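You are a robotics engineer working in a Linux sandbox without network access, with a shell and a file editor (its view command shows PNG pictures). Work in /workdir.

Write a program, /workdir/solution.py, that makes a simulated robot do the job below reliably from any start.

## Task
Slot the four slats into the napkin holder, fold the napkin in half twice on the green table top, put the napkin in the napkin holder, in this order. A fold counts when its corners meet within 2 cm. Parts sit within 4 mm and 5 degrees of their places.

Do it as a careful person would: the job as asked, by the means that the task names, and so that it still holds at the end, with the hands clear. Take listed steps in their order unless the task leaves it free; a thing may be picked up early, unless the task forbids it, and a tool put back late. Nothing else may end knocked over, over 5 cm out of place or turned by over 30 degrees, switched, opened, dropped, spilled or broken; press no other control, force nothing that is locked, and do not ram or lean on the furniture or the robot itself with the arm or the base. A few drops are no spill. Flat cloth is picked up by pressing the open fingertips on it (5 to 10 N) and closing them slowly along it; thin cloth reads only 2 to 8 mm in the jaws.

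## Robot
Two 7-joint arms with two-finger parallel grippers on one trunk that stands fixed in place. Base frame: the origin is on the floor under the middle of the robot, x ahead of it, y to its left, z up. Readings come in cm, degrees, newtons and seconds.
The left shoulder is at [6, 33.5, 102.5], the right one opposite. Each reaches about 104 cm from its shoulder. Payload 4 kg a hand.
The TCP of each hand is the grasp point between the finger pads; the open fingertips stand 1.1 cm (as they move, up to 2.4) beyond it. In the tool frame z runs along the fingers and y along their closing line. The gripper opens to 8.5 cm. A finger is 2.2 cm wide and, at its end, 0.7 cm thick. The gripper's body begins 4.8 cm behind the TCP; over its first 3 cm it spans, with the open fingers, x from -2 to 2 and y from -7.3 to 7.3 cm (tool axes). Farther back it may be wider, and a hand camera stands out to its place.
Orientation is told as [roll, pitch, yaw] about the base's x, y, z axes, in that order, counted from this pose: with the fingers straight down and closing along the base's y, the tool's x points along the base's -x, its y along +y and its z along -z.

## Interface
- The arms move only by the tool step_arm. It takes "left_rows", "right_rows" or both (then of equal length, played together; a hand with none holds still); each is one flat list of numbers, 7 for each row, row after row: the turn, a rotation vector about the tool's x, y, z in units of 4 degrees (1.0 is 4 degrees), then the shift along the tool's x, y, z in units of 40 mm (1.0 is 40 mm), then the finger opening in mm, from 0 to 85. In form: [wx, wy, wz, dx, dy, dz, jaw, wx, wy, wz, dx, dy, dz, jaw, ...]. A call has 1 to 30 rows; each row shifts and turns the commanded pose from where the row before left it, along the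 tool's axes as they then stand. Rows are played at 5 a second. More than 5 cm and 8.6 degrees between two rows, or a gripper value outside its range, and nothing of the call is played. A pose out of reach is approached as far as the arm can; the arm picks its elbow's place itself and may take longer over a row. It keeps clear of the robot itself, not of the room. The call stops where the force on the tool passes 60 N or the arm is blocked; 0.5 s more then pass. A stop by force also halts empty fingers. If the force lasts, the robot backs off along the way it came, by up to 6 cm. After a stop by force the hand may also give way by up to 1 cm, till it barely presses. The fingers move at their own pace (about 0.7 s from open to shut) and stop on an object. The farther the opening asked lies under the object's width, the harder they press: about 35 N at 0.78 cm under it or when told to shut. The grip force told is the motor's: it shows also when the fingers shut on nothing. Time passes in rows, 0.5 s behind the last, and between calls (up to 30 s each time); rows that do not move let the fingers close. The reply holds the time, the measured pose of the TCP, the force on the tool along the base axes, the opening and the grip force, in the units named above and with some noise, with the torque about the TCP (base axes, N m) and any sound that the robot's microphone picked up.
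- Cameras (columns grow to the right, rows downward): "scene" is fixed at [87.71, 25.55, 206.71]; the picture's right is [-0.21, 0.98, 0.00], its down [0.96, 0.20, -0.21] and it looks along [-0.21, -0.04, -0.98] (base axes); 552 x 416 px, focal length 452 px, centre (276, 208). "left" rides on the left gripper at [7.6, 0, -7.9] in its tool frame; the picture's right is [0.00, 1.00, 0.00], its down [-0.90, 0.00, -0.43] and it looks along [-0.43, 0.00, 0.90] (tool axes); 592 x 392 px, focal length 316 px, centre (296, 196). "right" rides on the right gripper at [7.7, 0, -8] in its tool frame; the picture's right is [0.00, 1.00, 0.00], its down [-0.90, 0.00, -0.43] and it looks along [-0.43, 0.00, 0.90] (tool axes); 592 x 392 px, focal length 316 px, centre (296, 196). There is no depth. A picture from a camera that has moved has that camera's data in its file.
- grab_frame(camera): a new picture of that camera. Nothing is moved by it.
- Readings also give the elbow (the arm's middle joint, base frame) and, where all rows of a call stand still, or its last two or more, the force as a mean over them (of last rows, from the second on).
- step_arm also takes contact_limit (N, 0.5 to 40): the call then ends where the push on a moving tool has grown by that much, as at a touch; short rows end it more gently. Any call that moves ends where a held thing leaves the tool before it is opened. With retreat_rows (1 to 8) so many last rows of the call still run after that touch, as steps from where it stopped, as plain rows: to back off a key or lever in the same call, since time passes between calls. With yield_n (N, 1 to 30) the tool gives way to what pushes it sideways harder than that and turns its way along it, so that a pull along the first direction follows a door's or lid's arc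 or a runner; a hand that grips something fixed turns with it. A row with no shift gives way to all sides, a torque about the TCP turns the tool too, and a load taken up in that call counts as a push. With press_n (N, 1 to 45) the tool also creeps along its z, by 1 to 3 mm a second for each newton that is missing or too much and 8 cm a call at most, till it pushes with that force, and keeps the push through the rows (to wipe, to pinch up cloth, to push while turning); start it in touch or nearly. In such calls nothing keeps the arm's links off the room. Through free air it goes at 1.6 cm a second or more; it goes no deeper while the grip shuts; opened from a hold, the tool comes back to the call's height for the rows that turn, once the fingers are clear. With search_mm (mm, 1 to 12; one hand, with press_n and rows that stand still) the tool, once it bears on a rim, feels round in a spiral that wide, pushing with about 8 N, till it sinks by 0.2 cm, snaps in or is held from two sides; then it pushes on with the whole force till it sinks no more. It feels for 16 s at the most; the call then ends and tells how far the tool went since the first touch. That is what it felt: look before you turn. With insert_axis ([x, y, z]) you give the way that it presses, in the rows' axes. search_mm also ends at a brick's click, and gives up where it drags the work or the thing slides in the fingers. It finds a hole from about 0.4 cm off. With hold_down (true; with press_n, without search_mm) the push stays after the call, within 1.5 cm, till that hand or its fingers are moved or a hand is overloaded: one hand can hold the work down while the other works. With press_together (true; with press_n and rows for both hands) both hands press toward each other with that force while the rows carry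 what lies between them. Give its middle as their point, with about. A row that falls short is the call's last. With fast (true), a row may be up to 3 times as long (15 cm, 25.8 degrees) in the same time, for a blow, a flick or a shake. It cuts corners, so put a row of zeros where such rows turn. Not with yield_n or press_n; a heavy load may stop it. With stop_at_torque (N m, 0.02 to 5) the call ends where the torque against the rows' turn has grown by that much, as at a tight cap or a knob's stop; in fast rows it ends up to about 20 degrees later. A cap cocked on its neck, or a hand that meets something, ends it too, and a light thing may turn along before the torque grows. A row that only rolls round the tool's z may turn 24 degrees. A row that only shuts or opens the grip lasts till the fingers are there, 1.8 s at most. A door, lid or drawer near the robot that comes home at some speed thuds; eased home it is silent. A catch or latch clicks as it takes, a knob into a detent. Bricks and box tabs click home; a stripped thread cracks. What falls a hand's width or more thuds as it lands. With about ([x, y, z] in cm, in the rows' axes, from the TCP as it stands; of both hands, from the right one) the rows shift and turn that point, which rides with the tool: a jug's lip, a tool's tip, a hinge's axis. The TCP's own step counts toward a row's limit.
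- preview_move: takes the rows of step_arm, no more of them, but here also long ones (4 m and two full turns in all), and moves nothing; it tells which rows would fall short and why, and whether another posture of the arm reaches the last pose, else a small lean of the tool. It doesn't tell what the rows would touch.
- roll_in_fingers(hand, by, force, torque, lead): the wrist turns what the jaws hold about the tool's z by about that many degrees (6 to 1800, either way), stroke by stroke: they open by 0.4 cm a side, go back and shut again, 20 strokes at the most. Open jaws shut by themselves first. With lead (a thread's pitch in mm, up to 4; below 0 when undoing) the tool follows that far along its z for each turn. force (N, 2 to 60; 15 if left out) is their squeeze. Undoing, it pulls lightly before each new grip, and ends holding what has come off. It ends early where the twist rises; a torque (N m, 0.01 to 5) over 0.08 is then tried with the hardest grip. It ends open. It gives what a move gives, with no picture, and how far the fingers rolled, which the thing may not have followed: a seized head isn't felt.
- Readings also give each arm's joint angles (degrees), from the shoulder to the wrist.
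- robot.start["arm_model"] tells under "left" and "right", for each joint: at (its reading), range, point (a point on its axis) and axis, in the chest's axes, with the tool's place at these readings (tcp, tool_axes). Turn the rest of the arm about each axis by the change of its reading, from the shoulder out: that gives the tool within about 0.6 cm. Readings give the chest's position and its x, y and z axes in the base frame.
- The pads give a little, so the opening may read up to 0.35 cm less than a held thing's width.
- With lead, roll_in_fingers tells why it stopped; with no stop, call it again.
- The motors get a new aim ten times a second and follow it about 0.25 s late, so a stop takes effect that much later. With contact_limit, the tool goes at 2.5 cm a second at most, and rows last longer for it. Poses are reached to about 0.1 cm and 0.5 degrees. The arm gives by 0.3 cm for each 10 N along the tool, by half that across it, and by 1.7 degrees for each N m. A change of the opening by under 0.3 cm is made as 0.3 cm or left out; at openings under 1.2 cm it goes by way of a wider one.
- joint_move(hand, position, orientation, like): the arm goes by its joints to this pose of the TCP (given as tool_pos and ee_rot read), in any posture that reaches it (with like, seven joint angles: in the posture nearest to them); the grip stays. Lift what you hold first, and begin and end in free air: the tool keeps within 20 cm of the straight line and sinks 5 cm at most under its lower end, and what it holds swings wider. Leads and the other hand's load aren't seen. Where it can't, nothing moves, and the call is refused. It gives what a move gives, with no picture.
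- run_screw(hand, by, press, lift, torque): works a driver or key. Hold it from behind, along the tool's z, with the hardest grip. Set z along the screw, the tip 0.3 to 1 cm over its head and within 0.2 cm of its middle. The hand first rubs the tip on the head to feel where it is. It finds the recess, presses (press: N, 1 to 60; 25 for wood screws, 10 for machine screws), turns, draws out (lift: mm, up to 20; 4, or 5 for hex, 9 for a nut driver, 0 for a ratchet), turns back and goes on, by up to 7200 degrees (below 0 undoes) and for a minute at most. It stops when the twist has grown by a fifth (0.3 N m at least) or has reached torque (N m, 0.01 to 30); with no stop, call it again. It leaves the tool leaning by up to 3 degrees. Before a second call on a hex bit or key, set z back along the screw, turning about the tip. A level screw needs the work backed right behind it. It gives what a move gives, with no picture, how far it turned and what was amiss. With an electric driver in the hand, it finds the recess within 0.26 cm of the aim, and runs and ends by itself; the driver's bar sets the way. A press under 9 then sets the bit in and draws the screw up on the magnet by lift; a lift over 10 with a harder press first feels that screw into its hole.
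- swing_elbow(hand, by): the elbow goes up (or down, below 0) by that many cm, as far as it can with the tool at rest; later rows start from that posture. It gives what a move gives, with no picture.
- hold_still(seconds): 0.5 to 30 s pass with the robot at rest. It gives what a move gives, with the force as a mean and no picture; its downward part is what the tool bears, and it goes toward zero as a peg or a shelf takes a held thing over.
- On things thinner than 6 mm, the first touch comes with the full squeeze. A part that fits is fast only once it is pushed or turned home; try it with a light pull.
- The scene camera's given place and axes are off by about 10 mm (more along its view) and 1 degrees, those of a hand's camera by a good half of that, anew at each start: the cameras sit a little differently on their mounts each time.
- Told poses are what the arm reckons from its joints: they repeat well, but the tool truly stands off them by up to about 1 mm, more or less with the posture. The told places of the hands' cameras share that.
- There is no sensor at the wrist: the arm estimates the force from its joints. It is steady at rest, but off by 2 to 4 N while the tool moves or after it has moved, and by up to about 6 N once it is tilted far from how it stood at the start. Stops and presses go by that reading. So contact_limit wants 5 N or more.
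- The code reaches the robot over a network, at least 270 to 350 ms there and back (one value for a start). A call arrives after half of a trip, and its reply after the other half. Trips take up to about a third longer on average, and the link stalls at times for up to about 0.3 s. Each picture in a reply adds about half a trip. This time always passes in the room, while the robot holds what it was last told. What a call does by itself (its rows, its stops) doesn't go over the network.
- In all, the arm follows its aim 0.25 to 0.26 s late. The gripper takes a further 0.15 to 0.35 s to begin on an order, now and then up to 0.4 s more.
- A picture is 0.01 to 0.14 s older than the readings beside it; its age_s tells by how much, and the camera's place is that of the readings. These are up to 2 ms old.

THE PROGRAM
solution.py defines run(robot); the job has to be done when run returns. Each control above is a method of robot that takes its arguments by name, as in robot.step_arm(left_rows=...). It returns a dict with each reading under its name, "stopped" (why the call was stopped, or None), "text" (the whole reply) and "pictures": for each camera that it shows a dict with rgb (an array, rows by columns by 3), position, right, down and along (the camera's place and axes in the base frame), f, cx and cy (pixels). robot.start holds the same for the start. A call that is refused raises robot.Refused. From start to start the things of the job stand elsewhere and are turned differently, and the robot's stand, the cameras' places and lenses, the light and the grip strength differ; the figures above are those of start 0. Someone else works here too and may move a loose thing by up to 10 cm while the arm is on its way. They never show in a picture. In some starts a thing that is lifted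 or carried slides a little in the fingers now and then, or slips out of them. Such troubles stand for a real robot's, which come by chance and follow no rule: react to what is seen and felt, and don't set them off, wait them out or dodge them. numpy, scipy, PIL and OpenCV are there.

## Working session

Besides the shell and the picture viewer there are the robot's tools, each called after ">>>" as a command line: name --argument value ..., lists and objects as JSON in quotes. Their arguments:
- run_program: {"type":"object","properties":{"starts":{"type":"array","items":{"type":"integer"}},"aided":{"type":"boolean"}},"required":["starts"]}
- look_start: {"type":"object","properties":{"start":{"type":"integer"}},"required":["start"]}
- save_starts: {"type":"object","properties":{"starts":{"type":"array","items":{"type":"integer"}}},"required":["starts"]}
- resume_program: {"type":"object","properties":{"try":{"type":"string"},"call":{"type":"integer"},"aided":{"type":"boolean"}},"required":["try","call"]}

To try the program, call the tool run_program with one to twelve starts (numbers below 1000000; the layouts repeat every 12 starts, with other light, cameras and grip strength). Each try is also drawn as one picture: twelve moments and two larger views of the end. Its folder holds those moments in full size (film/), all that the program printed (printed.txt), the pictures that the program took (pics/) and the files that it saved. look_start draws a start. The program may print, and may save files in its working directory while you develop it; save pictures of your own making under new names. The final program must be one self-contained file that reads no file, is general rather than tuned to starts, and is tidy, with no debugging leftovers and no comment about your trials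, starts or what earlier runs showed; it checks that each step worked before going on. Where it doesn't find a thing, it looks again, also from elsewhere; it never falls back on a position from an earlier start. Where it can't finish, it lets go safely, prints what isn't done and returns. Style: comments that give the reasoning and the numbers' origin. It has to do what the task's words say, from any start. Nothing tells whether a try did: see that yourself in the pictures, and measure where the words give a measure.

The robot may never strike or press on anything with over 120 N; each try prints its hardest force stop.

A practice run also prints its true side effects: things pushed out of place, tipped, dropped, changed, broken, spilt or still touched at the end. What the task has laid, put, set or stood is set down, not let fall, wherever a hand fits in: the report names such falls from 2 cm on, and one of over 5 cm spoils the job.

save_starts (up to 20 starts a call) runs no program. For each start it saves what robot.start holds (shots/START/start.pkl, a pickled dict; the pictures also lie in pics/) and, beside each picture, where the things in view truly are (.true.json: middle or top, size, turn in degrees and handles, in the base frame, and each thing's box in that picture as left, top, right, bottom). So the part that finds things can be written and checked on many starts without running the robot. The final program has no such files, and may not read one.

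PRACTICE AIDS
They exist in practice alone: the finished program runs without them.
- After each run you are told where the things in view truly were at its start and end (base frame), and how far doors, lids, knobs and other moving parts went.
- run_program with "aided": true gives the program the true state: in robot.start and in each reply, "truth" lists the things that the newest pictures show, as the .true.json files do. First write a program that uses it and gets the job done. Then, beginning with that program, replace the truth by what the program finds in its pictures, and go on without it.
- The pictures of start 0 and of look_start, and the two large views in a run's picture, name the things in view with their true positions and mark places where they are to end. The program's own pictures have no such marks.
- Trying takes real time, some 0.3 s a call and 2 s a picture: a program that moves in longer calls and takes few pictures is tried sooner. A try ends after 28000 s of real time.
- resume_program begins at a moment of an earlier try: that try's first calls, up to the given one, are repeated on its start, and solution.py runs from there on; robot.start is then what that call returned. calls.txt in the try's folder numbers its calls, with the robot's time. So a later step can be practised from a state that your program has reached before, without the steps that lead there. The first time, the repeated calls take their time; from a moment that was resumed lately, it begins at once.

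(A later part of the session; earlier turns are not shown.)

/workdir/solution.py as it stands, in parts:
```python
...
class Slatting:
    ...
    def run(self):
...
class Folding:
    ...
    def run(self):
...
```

View /workdir/z_317.png

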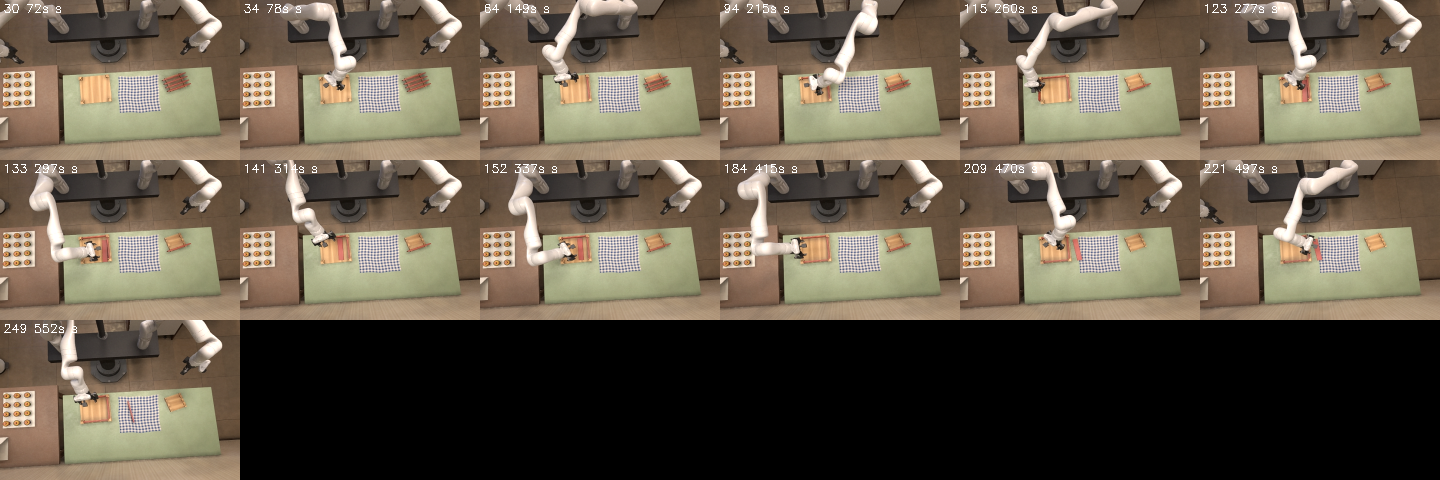

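View /workdir/z_323.png

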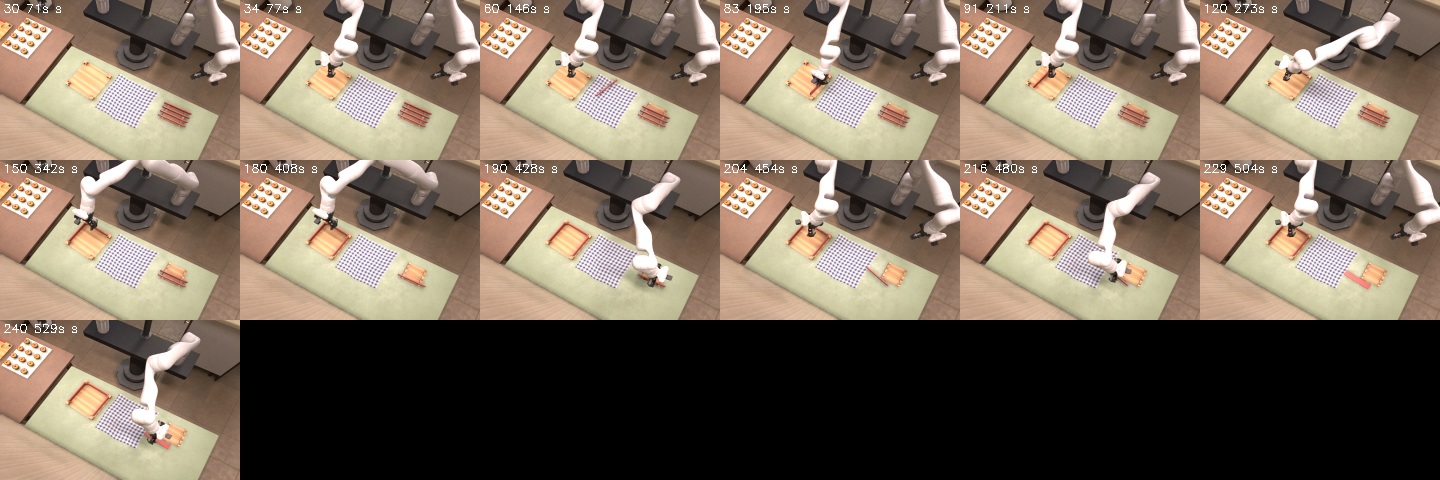

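View /workdir/z_330.png

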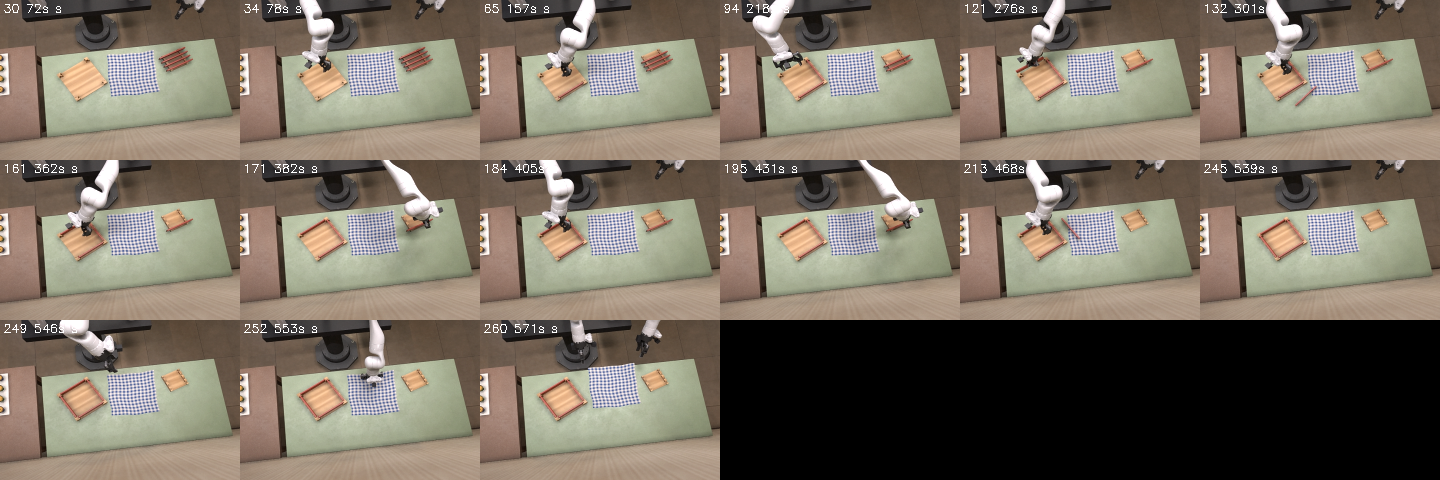

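```bash
cd /workdir && grep -n "^def \|^class \|    def " solution.py | sed -n 1,140p; sed -n 1,30p solution.py; python - <<'E'
import subprocess,cv2,numpy as np
rows=[]
for s in [324,325,326,327,328,329,331,332,333]:
    subprocess.run(['python','dev/pf.py',f'058/{s}','scene','74','440','9','220'],capture_output=True)
    im=cv2.imread('z.png')[:146]; cv2.putText(im,str(s),(3,140),0,.6,(0,255,255),2); rows.append(im)
cv2.imwrite('z_rest.png',np.vstack(rows))
E
```

```text
17:class Mishap(Exception):
21:class GiveUp(Exception):
27:def unit(azimuth):
32:def azimuth_of(v):
36:def wrap(angle, period=360.0):
40:def apart(a, b):
45:def turn_by(rotvec):
49:def turn_z(angle):
53:def join_axes(heading, lean_x=0.0, lean_y=0.0):
58:def split_axes(axes):
65:def tip_reach(opening):
70:def gripper_points(opening):
82:class Arms:
86:    def __init__(self, robot):
93:    def call(self, control, **arguments):
99:    def pose(self, hand):
103:    def width(self, hand):
106:    def holds(self, hand):
110:    def posture(self, hand, place, axes):
125:    def margin(self, hand, place, axes, *_):
131:    def angles(self, hand, place, axes):
138:    def between(self, hand, start, goal, share):
142:    def rows(self, ways, step):
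161:    def play(self, rows, **options):
180:    def follow(self, ways, step=4.0, **options):
185:    def move(self, hand, *way, step=4.0, **options):
188:    def grip(self, hands, *openings, **options):
191:    def settle(self, seconds=0.5):
194:    def reset_posture(self, hand):
214:def grow(mask, by):
220:def patches(mask, least):
226:def rectangle(points):
234:def shades(rgb):
240:class Camera:
243:    def __init__(self, off_cm, off_degrees):
251:    def learn(self, rgb):
267:class View:
270:    def __init__(self, camera, picture):
296:    def pose(self, fix=None):
301:    def tool(self):
306:    def project(self, points, fix=None):
311:    def on_level(self, pixels, z):
318:    def at(self, mask, pixels, outside=False):
324:    def shows(self, mask, points, outside=False):
327:    def span(self, z):
331:    def distance_to(self, mask, z):
335:    def glare(self, z):
341:    def without_specks(self, mask, z):
346:    def cover(self, things):
355:    def table_top(self):
364:class Thing:
368:    def __init__(self, place, axes, boxes=None):
374:    def world(self, points):
377:    def local(self, points):
380:    def moved(self, change):
383:    def distance(self, points):
387:    def edges(self, eye):
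398:    def outline(self, view):
416:class Slat(Thing):
423:    def colours(view):
426:    def flipped(self, along, across):
430:    def lowest(self):
434:class Holder(Thing):
446:    def colours(view):
449:    def slot(self, k):
453:    def filled(self, sides):
459:class OpenFingers(Thing):
465:    def colours(view):
468:    def edges(self, eye):
476:class Rim(Thing):
481:    def colours(view):
484:    def edges(self, eye):
488:def find_edges(view, thing, reach, hidden=None):
514:def fit(thing, views, freedom, reaches=(12, 8, 5, 3, 2, 2), cameras=(), known=(), hidden=None):
523:    def misfit(x):
545:def rough_mount(views):
557:def still_there(thing, view, hidden):
564:def find_holder(view, level, level_doubt=0.0, last=None):
584:def filled_share(slat, views):
591:def longest_bar(cells):
615:def best_slat(starts, views, level, others):
620:    def fitted(start, free=1):
624:    def merit(slat):
649:def find_slats(views, spot, level, seated):
679:class Outline:
682:    def __init__(self, points):
688:def cloth_points(view, rim, height=0.0):
701:def cloth_corner(view, rim, expected, outward):
723:class Bench:
726:    def __init__(self, robot):
740:    def level(self):
744:    def go(self, ways, step=4.0):
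749:    def rest(self, *hands):
760:    def rise(self, hands, by, opening=None):
771:    def let_go(self):
783:    def look(self, camera):
788:    def look_at(self, hand, target, distance, slant=(0, 0), heading=None):
809:    def nearer_hand(self, target):
812:    def sweep(self):
821:    def search_holder(self):
836:    def calibrate(self):
868:    def table_cells(self, height, border=0.0, pitch=0.5):
874:    def inside_rim(self, points):
878:    def taken_places(self):
884:    def inspect_holder(self, hand=None):
907:class Grip:
910:    def __init__(self, place, axes):
914:    def by_faces(cls, tilt, higher=0.0, along=None):
926:    def by_edges(cls, tilt, along):
934:    def between(cls, tool, slat):
937:    def tool(self, slat, *opening):
940:    def slat(self, tool):
945:class Hold(NamedTuple):
954:    def by_edges(self):
958:    def thickness(self):
962:    def back(self):
967:def clearance(points, things):
971:def raised(slat, by, direction=UP):
975:class Slatting:
982:    def __init__(self, bench):
989:    def run(self):
1009:    def loose_spots(self, views):
1019:    def racks(self, views):
1030:    def next_slat(self, holder_view):
1047:    def reaches(self, hand, grip, slat, back=UP, spare=0.8):
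1050:    def room(self, hold):
1061:    def feasible(self, holds):
1063:        def misses(hold):
1070:    def roomiest(self, holds):
1075:    def face_holds(jobs, grips):
1080:    def edge_holds(jobs, places):
1085:    def seats(self, hand, grip, slot, spare=0.8):
1090:    def slots_for(self, hand, grip):
1096:    def within_reach(self, holder, spare):
1104:    def free_places(self):
1116:    def relay_places(self):
1123:    def handle(self, slats, obstacles):
1166:    def in_rack(self, slat):
1172:    def close_on(self, hold, freedom):
1198:    def take(self, hold):
"""Slot four slats into the napkin holder, fold the napkin twice, lay it in the holder."""
import itertools
import math
import re
from typing import NamedTuple

import cv2
import numpy as np
from scipy.spatial.transform import Rotation

HANDS = ("left", "right")
OTHER = {"left": "right", "right": "left"}
SIDE = {"left": 1, "right": -1}
UP = np.array([0.0, 0.0, 1.0])


class Mishap(Exception):
    """A step did not work; the program looks again and goes on from what it sees."""


class GiveUp(Exception):
    """The job cannot be finished."""


# ---------------------------------------------------------------- geometry

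def unit(azimuth):
    a = math.radians(azimuth)
    return np.array([math.cos(a), math.sin(a), 0.0])
```

View /workdir/z_rest.png

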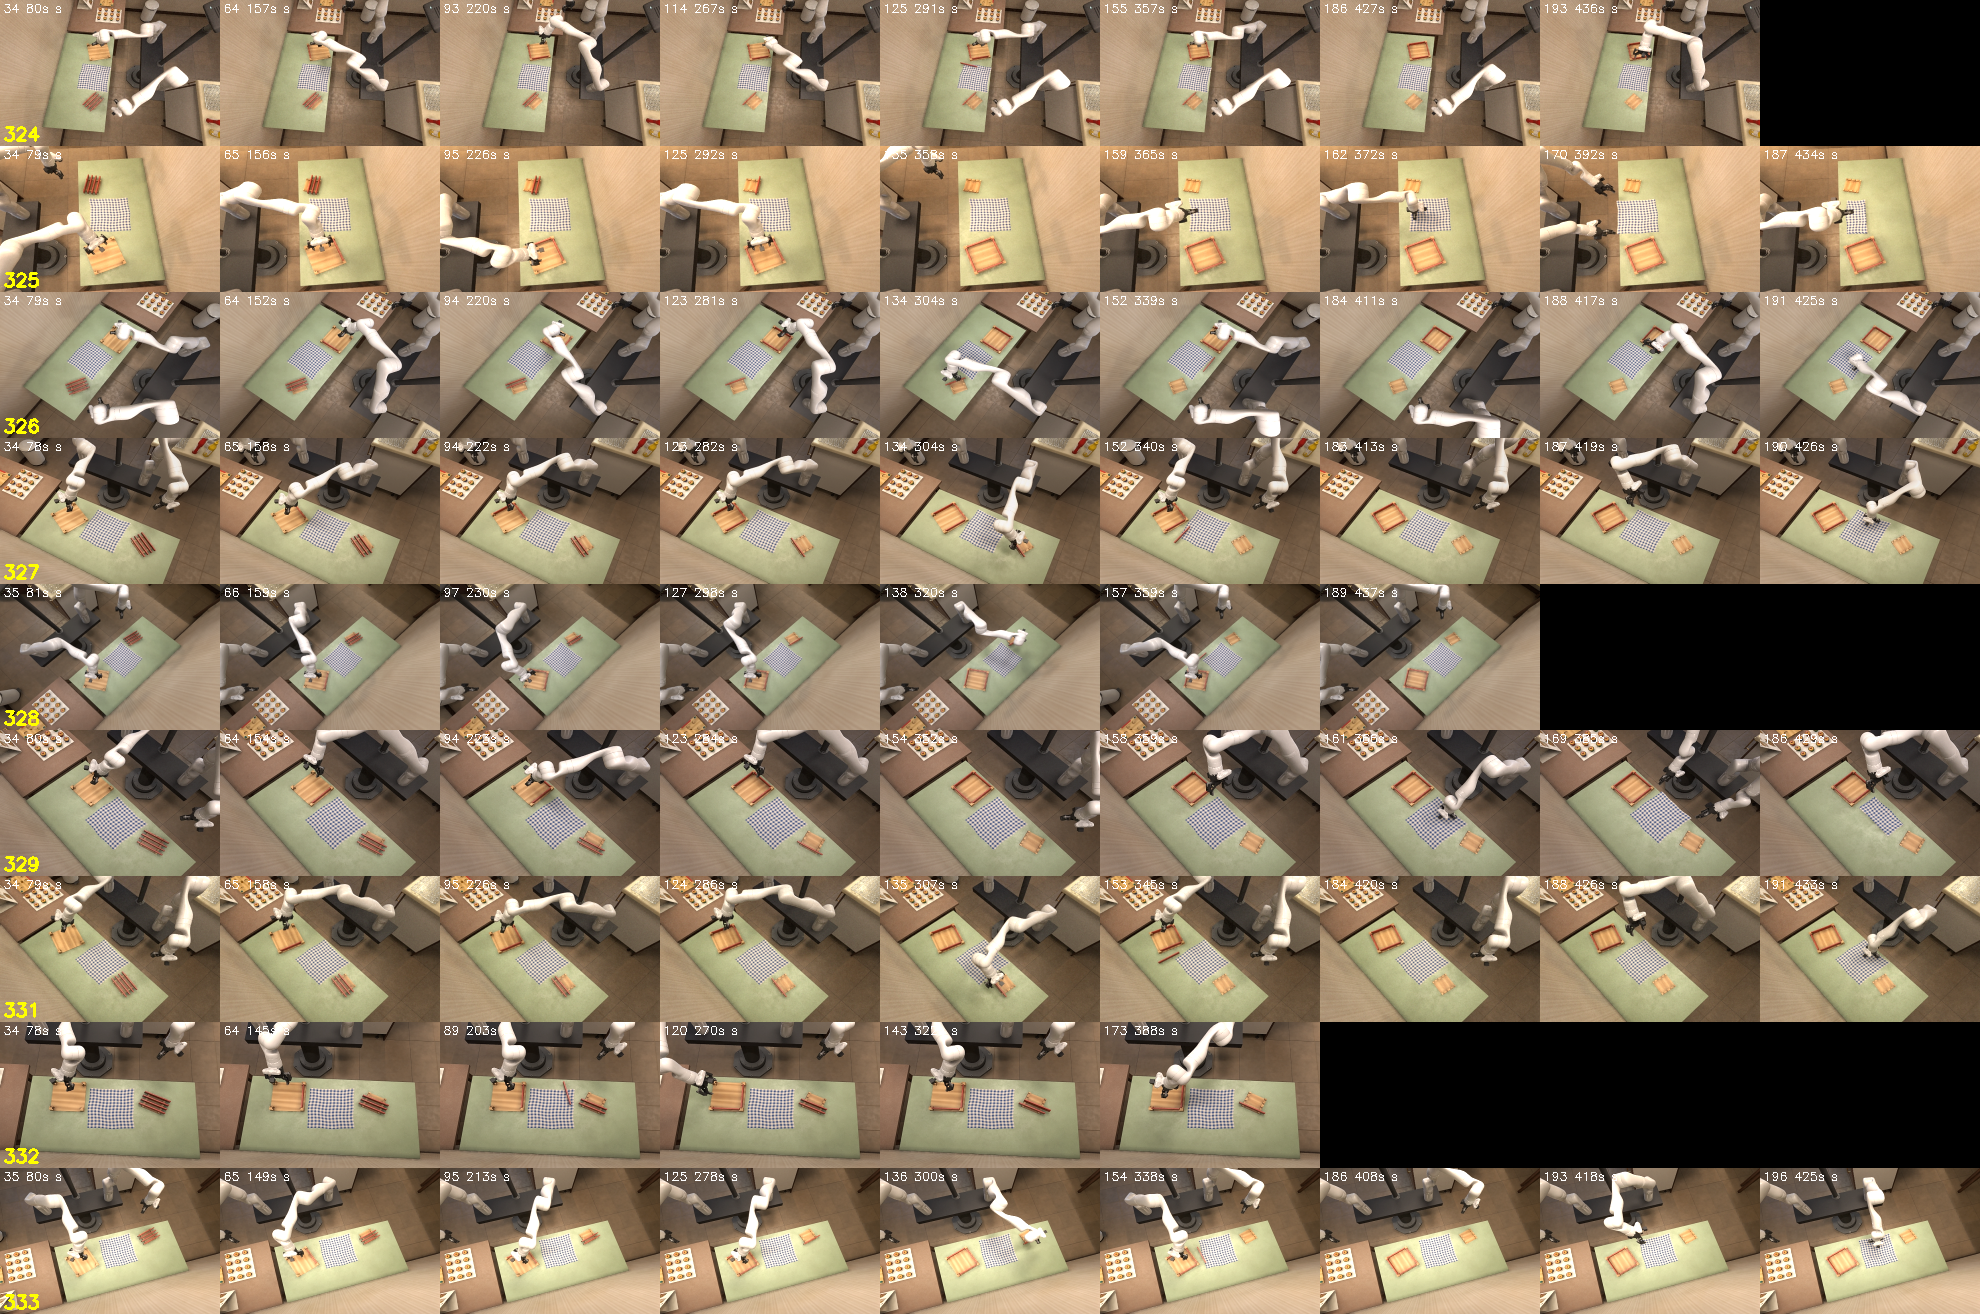

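```bash
cd /workdir && sed -n 1116,1165p solution.py; python dev/pf.py 058/317 hand 225 300 6 300; cp z.png za.png; python dev/pf.py 058/317 hand 418 480 6 300; cp z.png zb.png; python dev/pf.py 058/323 hand 428 515 6 300; cp z.png zc.png; python - <<'E'
import cv2,numpy as np
ims=[cv2.imread(f'/workdir/z{k}.png') for k in 'abc']
bar=np.full((10,ims[0].shape[1],3),255,np.uint8)
cv2.imwrite('/workdir/z_close.png',np.vstack([ims[0],bar,ims[1],bar,ims[2]]))
E
```

```text
    def relay_places(self):
        """The free places from which a hand can take a slat on to an empty side, with some reach to spare."""
        takers = [(hand, grip) for grip in map(Grip.by_faces, self.TILTS[::3]) for hand in HANDS
                  if self.slots_for(hand, grip)]
        return [place for place in self.free_places() if any(
            self.reaches(hand, grip, place.flipped(way, 1), UP, 1.6) for hand, grip in takers for way in (1, -1))]

    def handle(self, slats, obstacles):
        """Takes one of the slats a step on: into a side, to where the other hand reaches it, back on its edge, or out
        of a heap. Returns the hand that is left over the holder, if any."""
        bench = self.bench
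        slats = [s.flipped(1, 1 if s.axes[2, 2] > 0 else -1) for s in slats]
        # Whatever lies on top goes first; of a row, the one that is nearest the robot.
        slats.sort(key=lambda s: (-round(s.place[2] - bench.level - 2.6), s.place[0]))
        jobs = [(s, obstacles + [o for o in slats if o is not s]) for s in slats]
        grips = [Grip.by_faces(tilt) for tilt in self.TILTS]
        holds = self.feasible(self.face_holds(jobs, grips))
        beyond_reach = [slat for slat in slats if self.in_rack(slat) and not any(
            self.reaches(*hold[:3]) for hold in self.face_holds([(slat, ())], grips))]
        for hold in holds:
            # If the last slat in the rack is out of reach, the first one draws the rack nearer while it still can.
            if beyond_reach and self.in_rack(hold.slat):
                inward = unit(azimuth_of(self.arms.shoulder[hold.hand] - hold.slat.place))
                return self.drag(hold, [raised(hold.slat, 2.2, inward)])
            sides = self.slots_for(hold.hand, hold.grip)
            if sides:
                self.seat(hold.hand, self.take(hold), *sides[0])
                return hold.hand
        places = self.relay_places()
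        for hold, place in itertools.product(holds, places):
            if self.reaches(hold.hand, hold.grip, place):
                return self.stand(hold.hand, self.take(hold), place)
        # Held near the end that the fingers lean towards, a slat leaves its middle to the other hand.
        hold = self.roomiest(self.edge_holds(jobs, (5.5, 8.2)))
        if hold:
            return self.turn_up(hold, places)
        # Any other grip serves to lay it where the usual ones work: by the near end of a flat slat that is far off, or
        # by the free end or the top 0.9 cm of one that another leans on.
        grips = [Grip.by_faces(tilt, higher, along)
                 for higher, tilt, along in itertools.product((1.0, 2.3), (0, 15, 30), (0, 4, -4, 8.2, -8.2))]
        hold = self.roomiest(self.edge_holds(jobs, (0, -5.5, -8.2)) + self.face_holds(jobs, grips))
        if hold:
            self.take(hold)
            return self.set_down(hold.hand, self.free_places() if hold.by_edges else places + self.free_places())
        for slat, others in jobs:
            if not self.in_rack(slat):
                return self.shift(slat, others)
        self.misses.clear()
        raise Mishap("a slat in the rack cannot be taken")

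8
5
8
```

View /workdir/z_close.png

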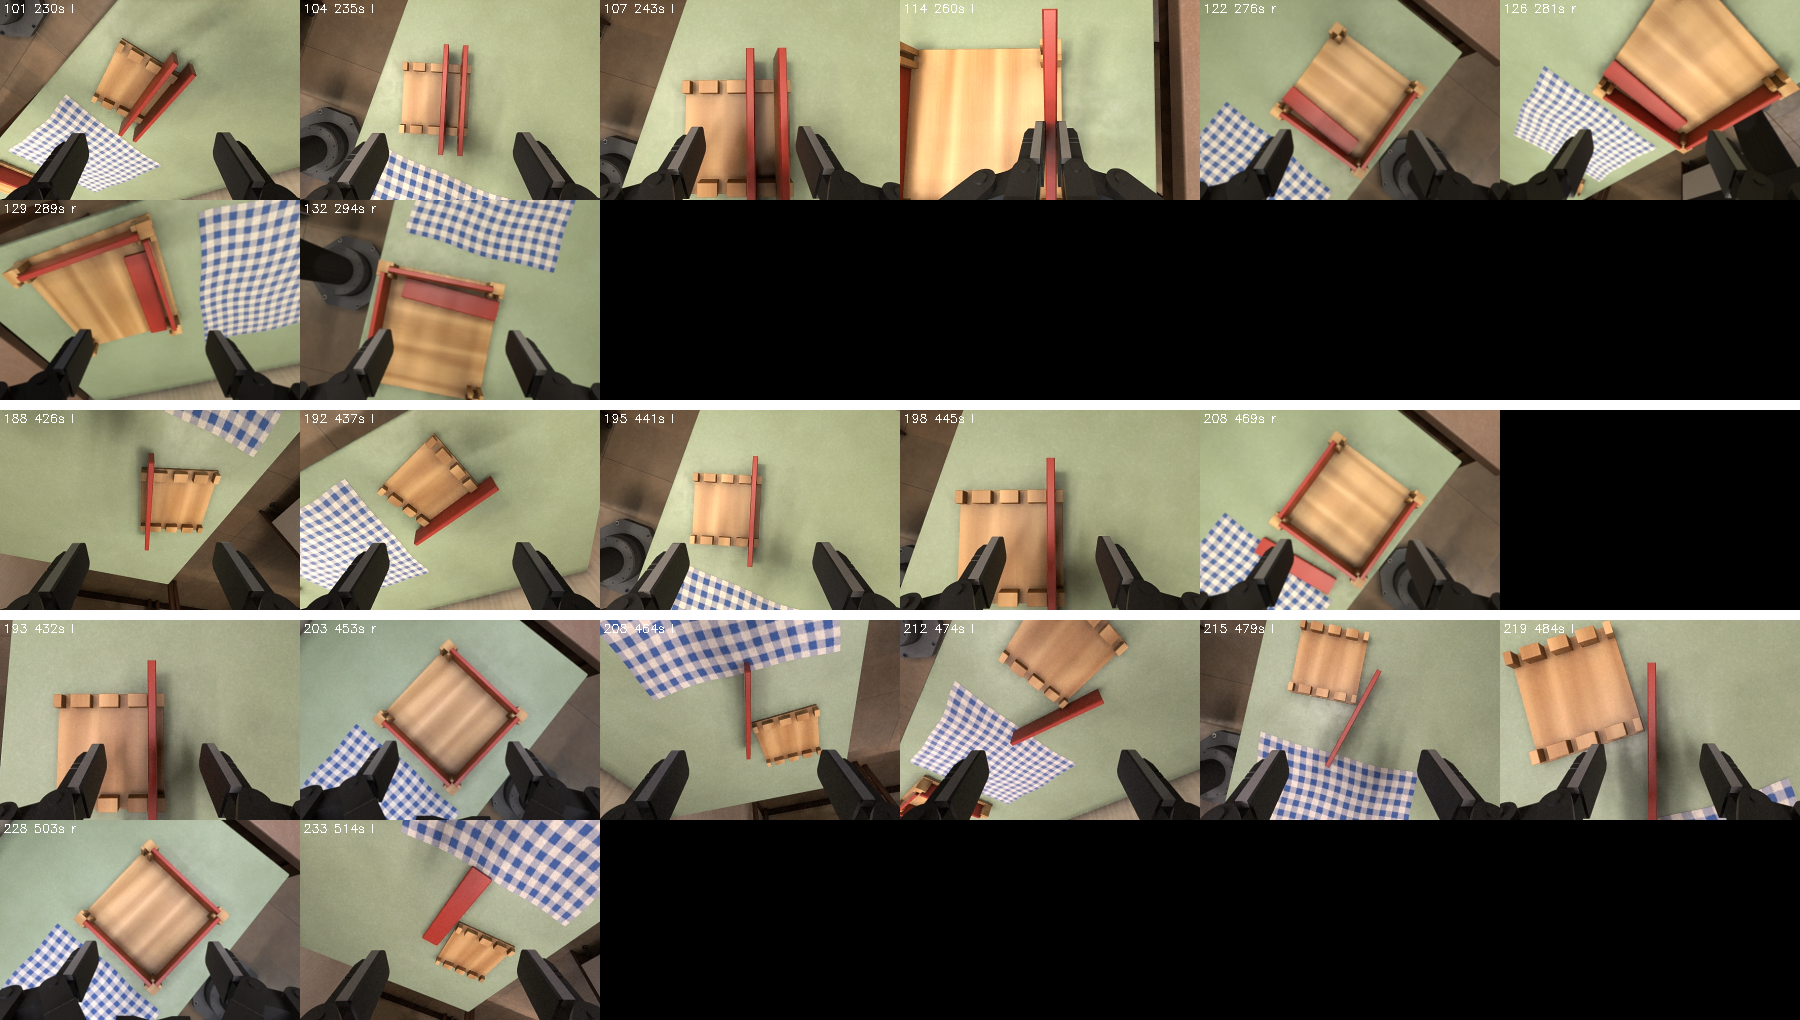

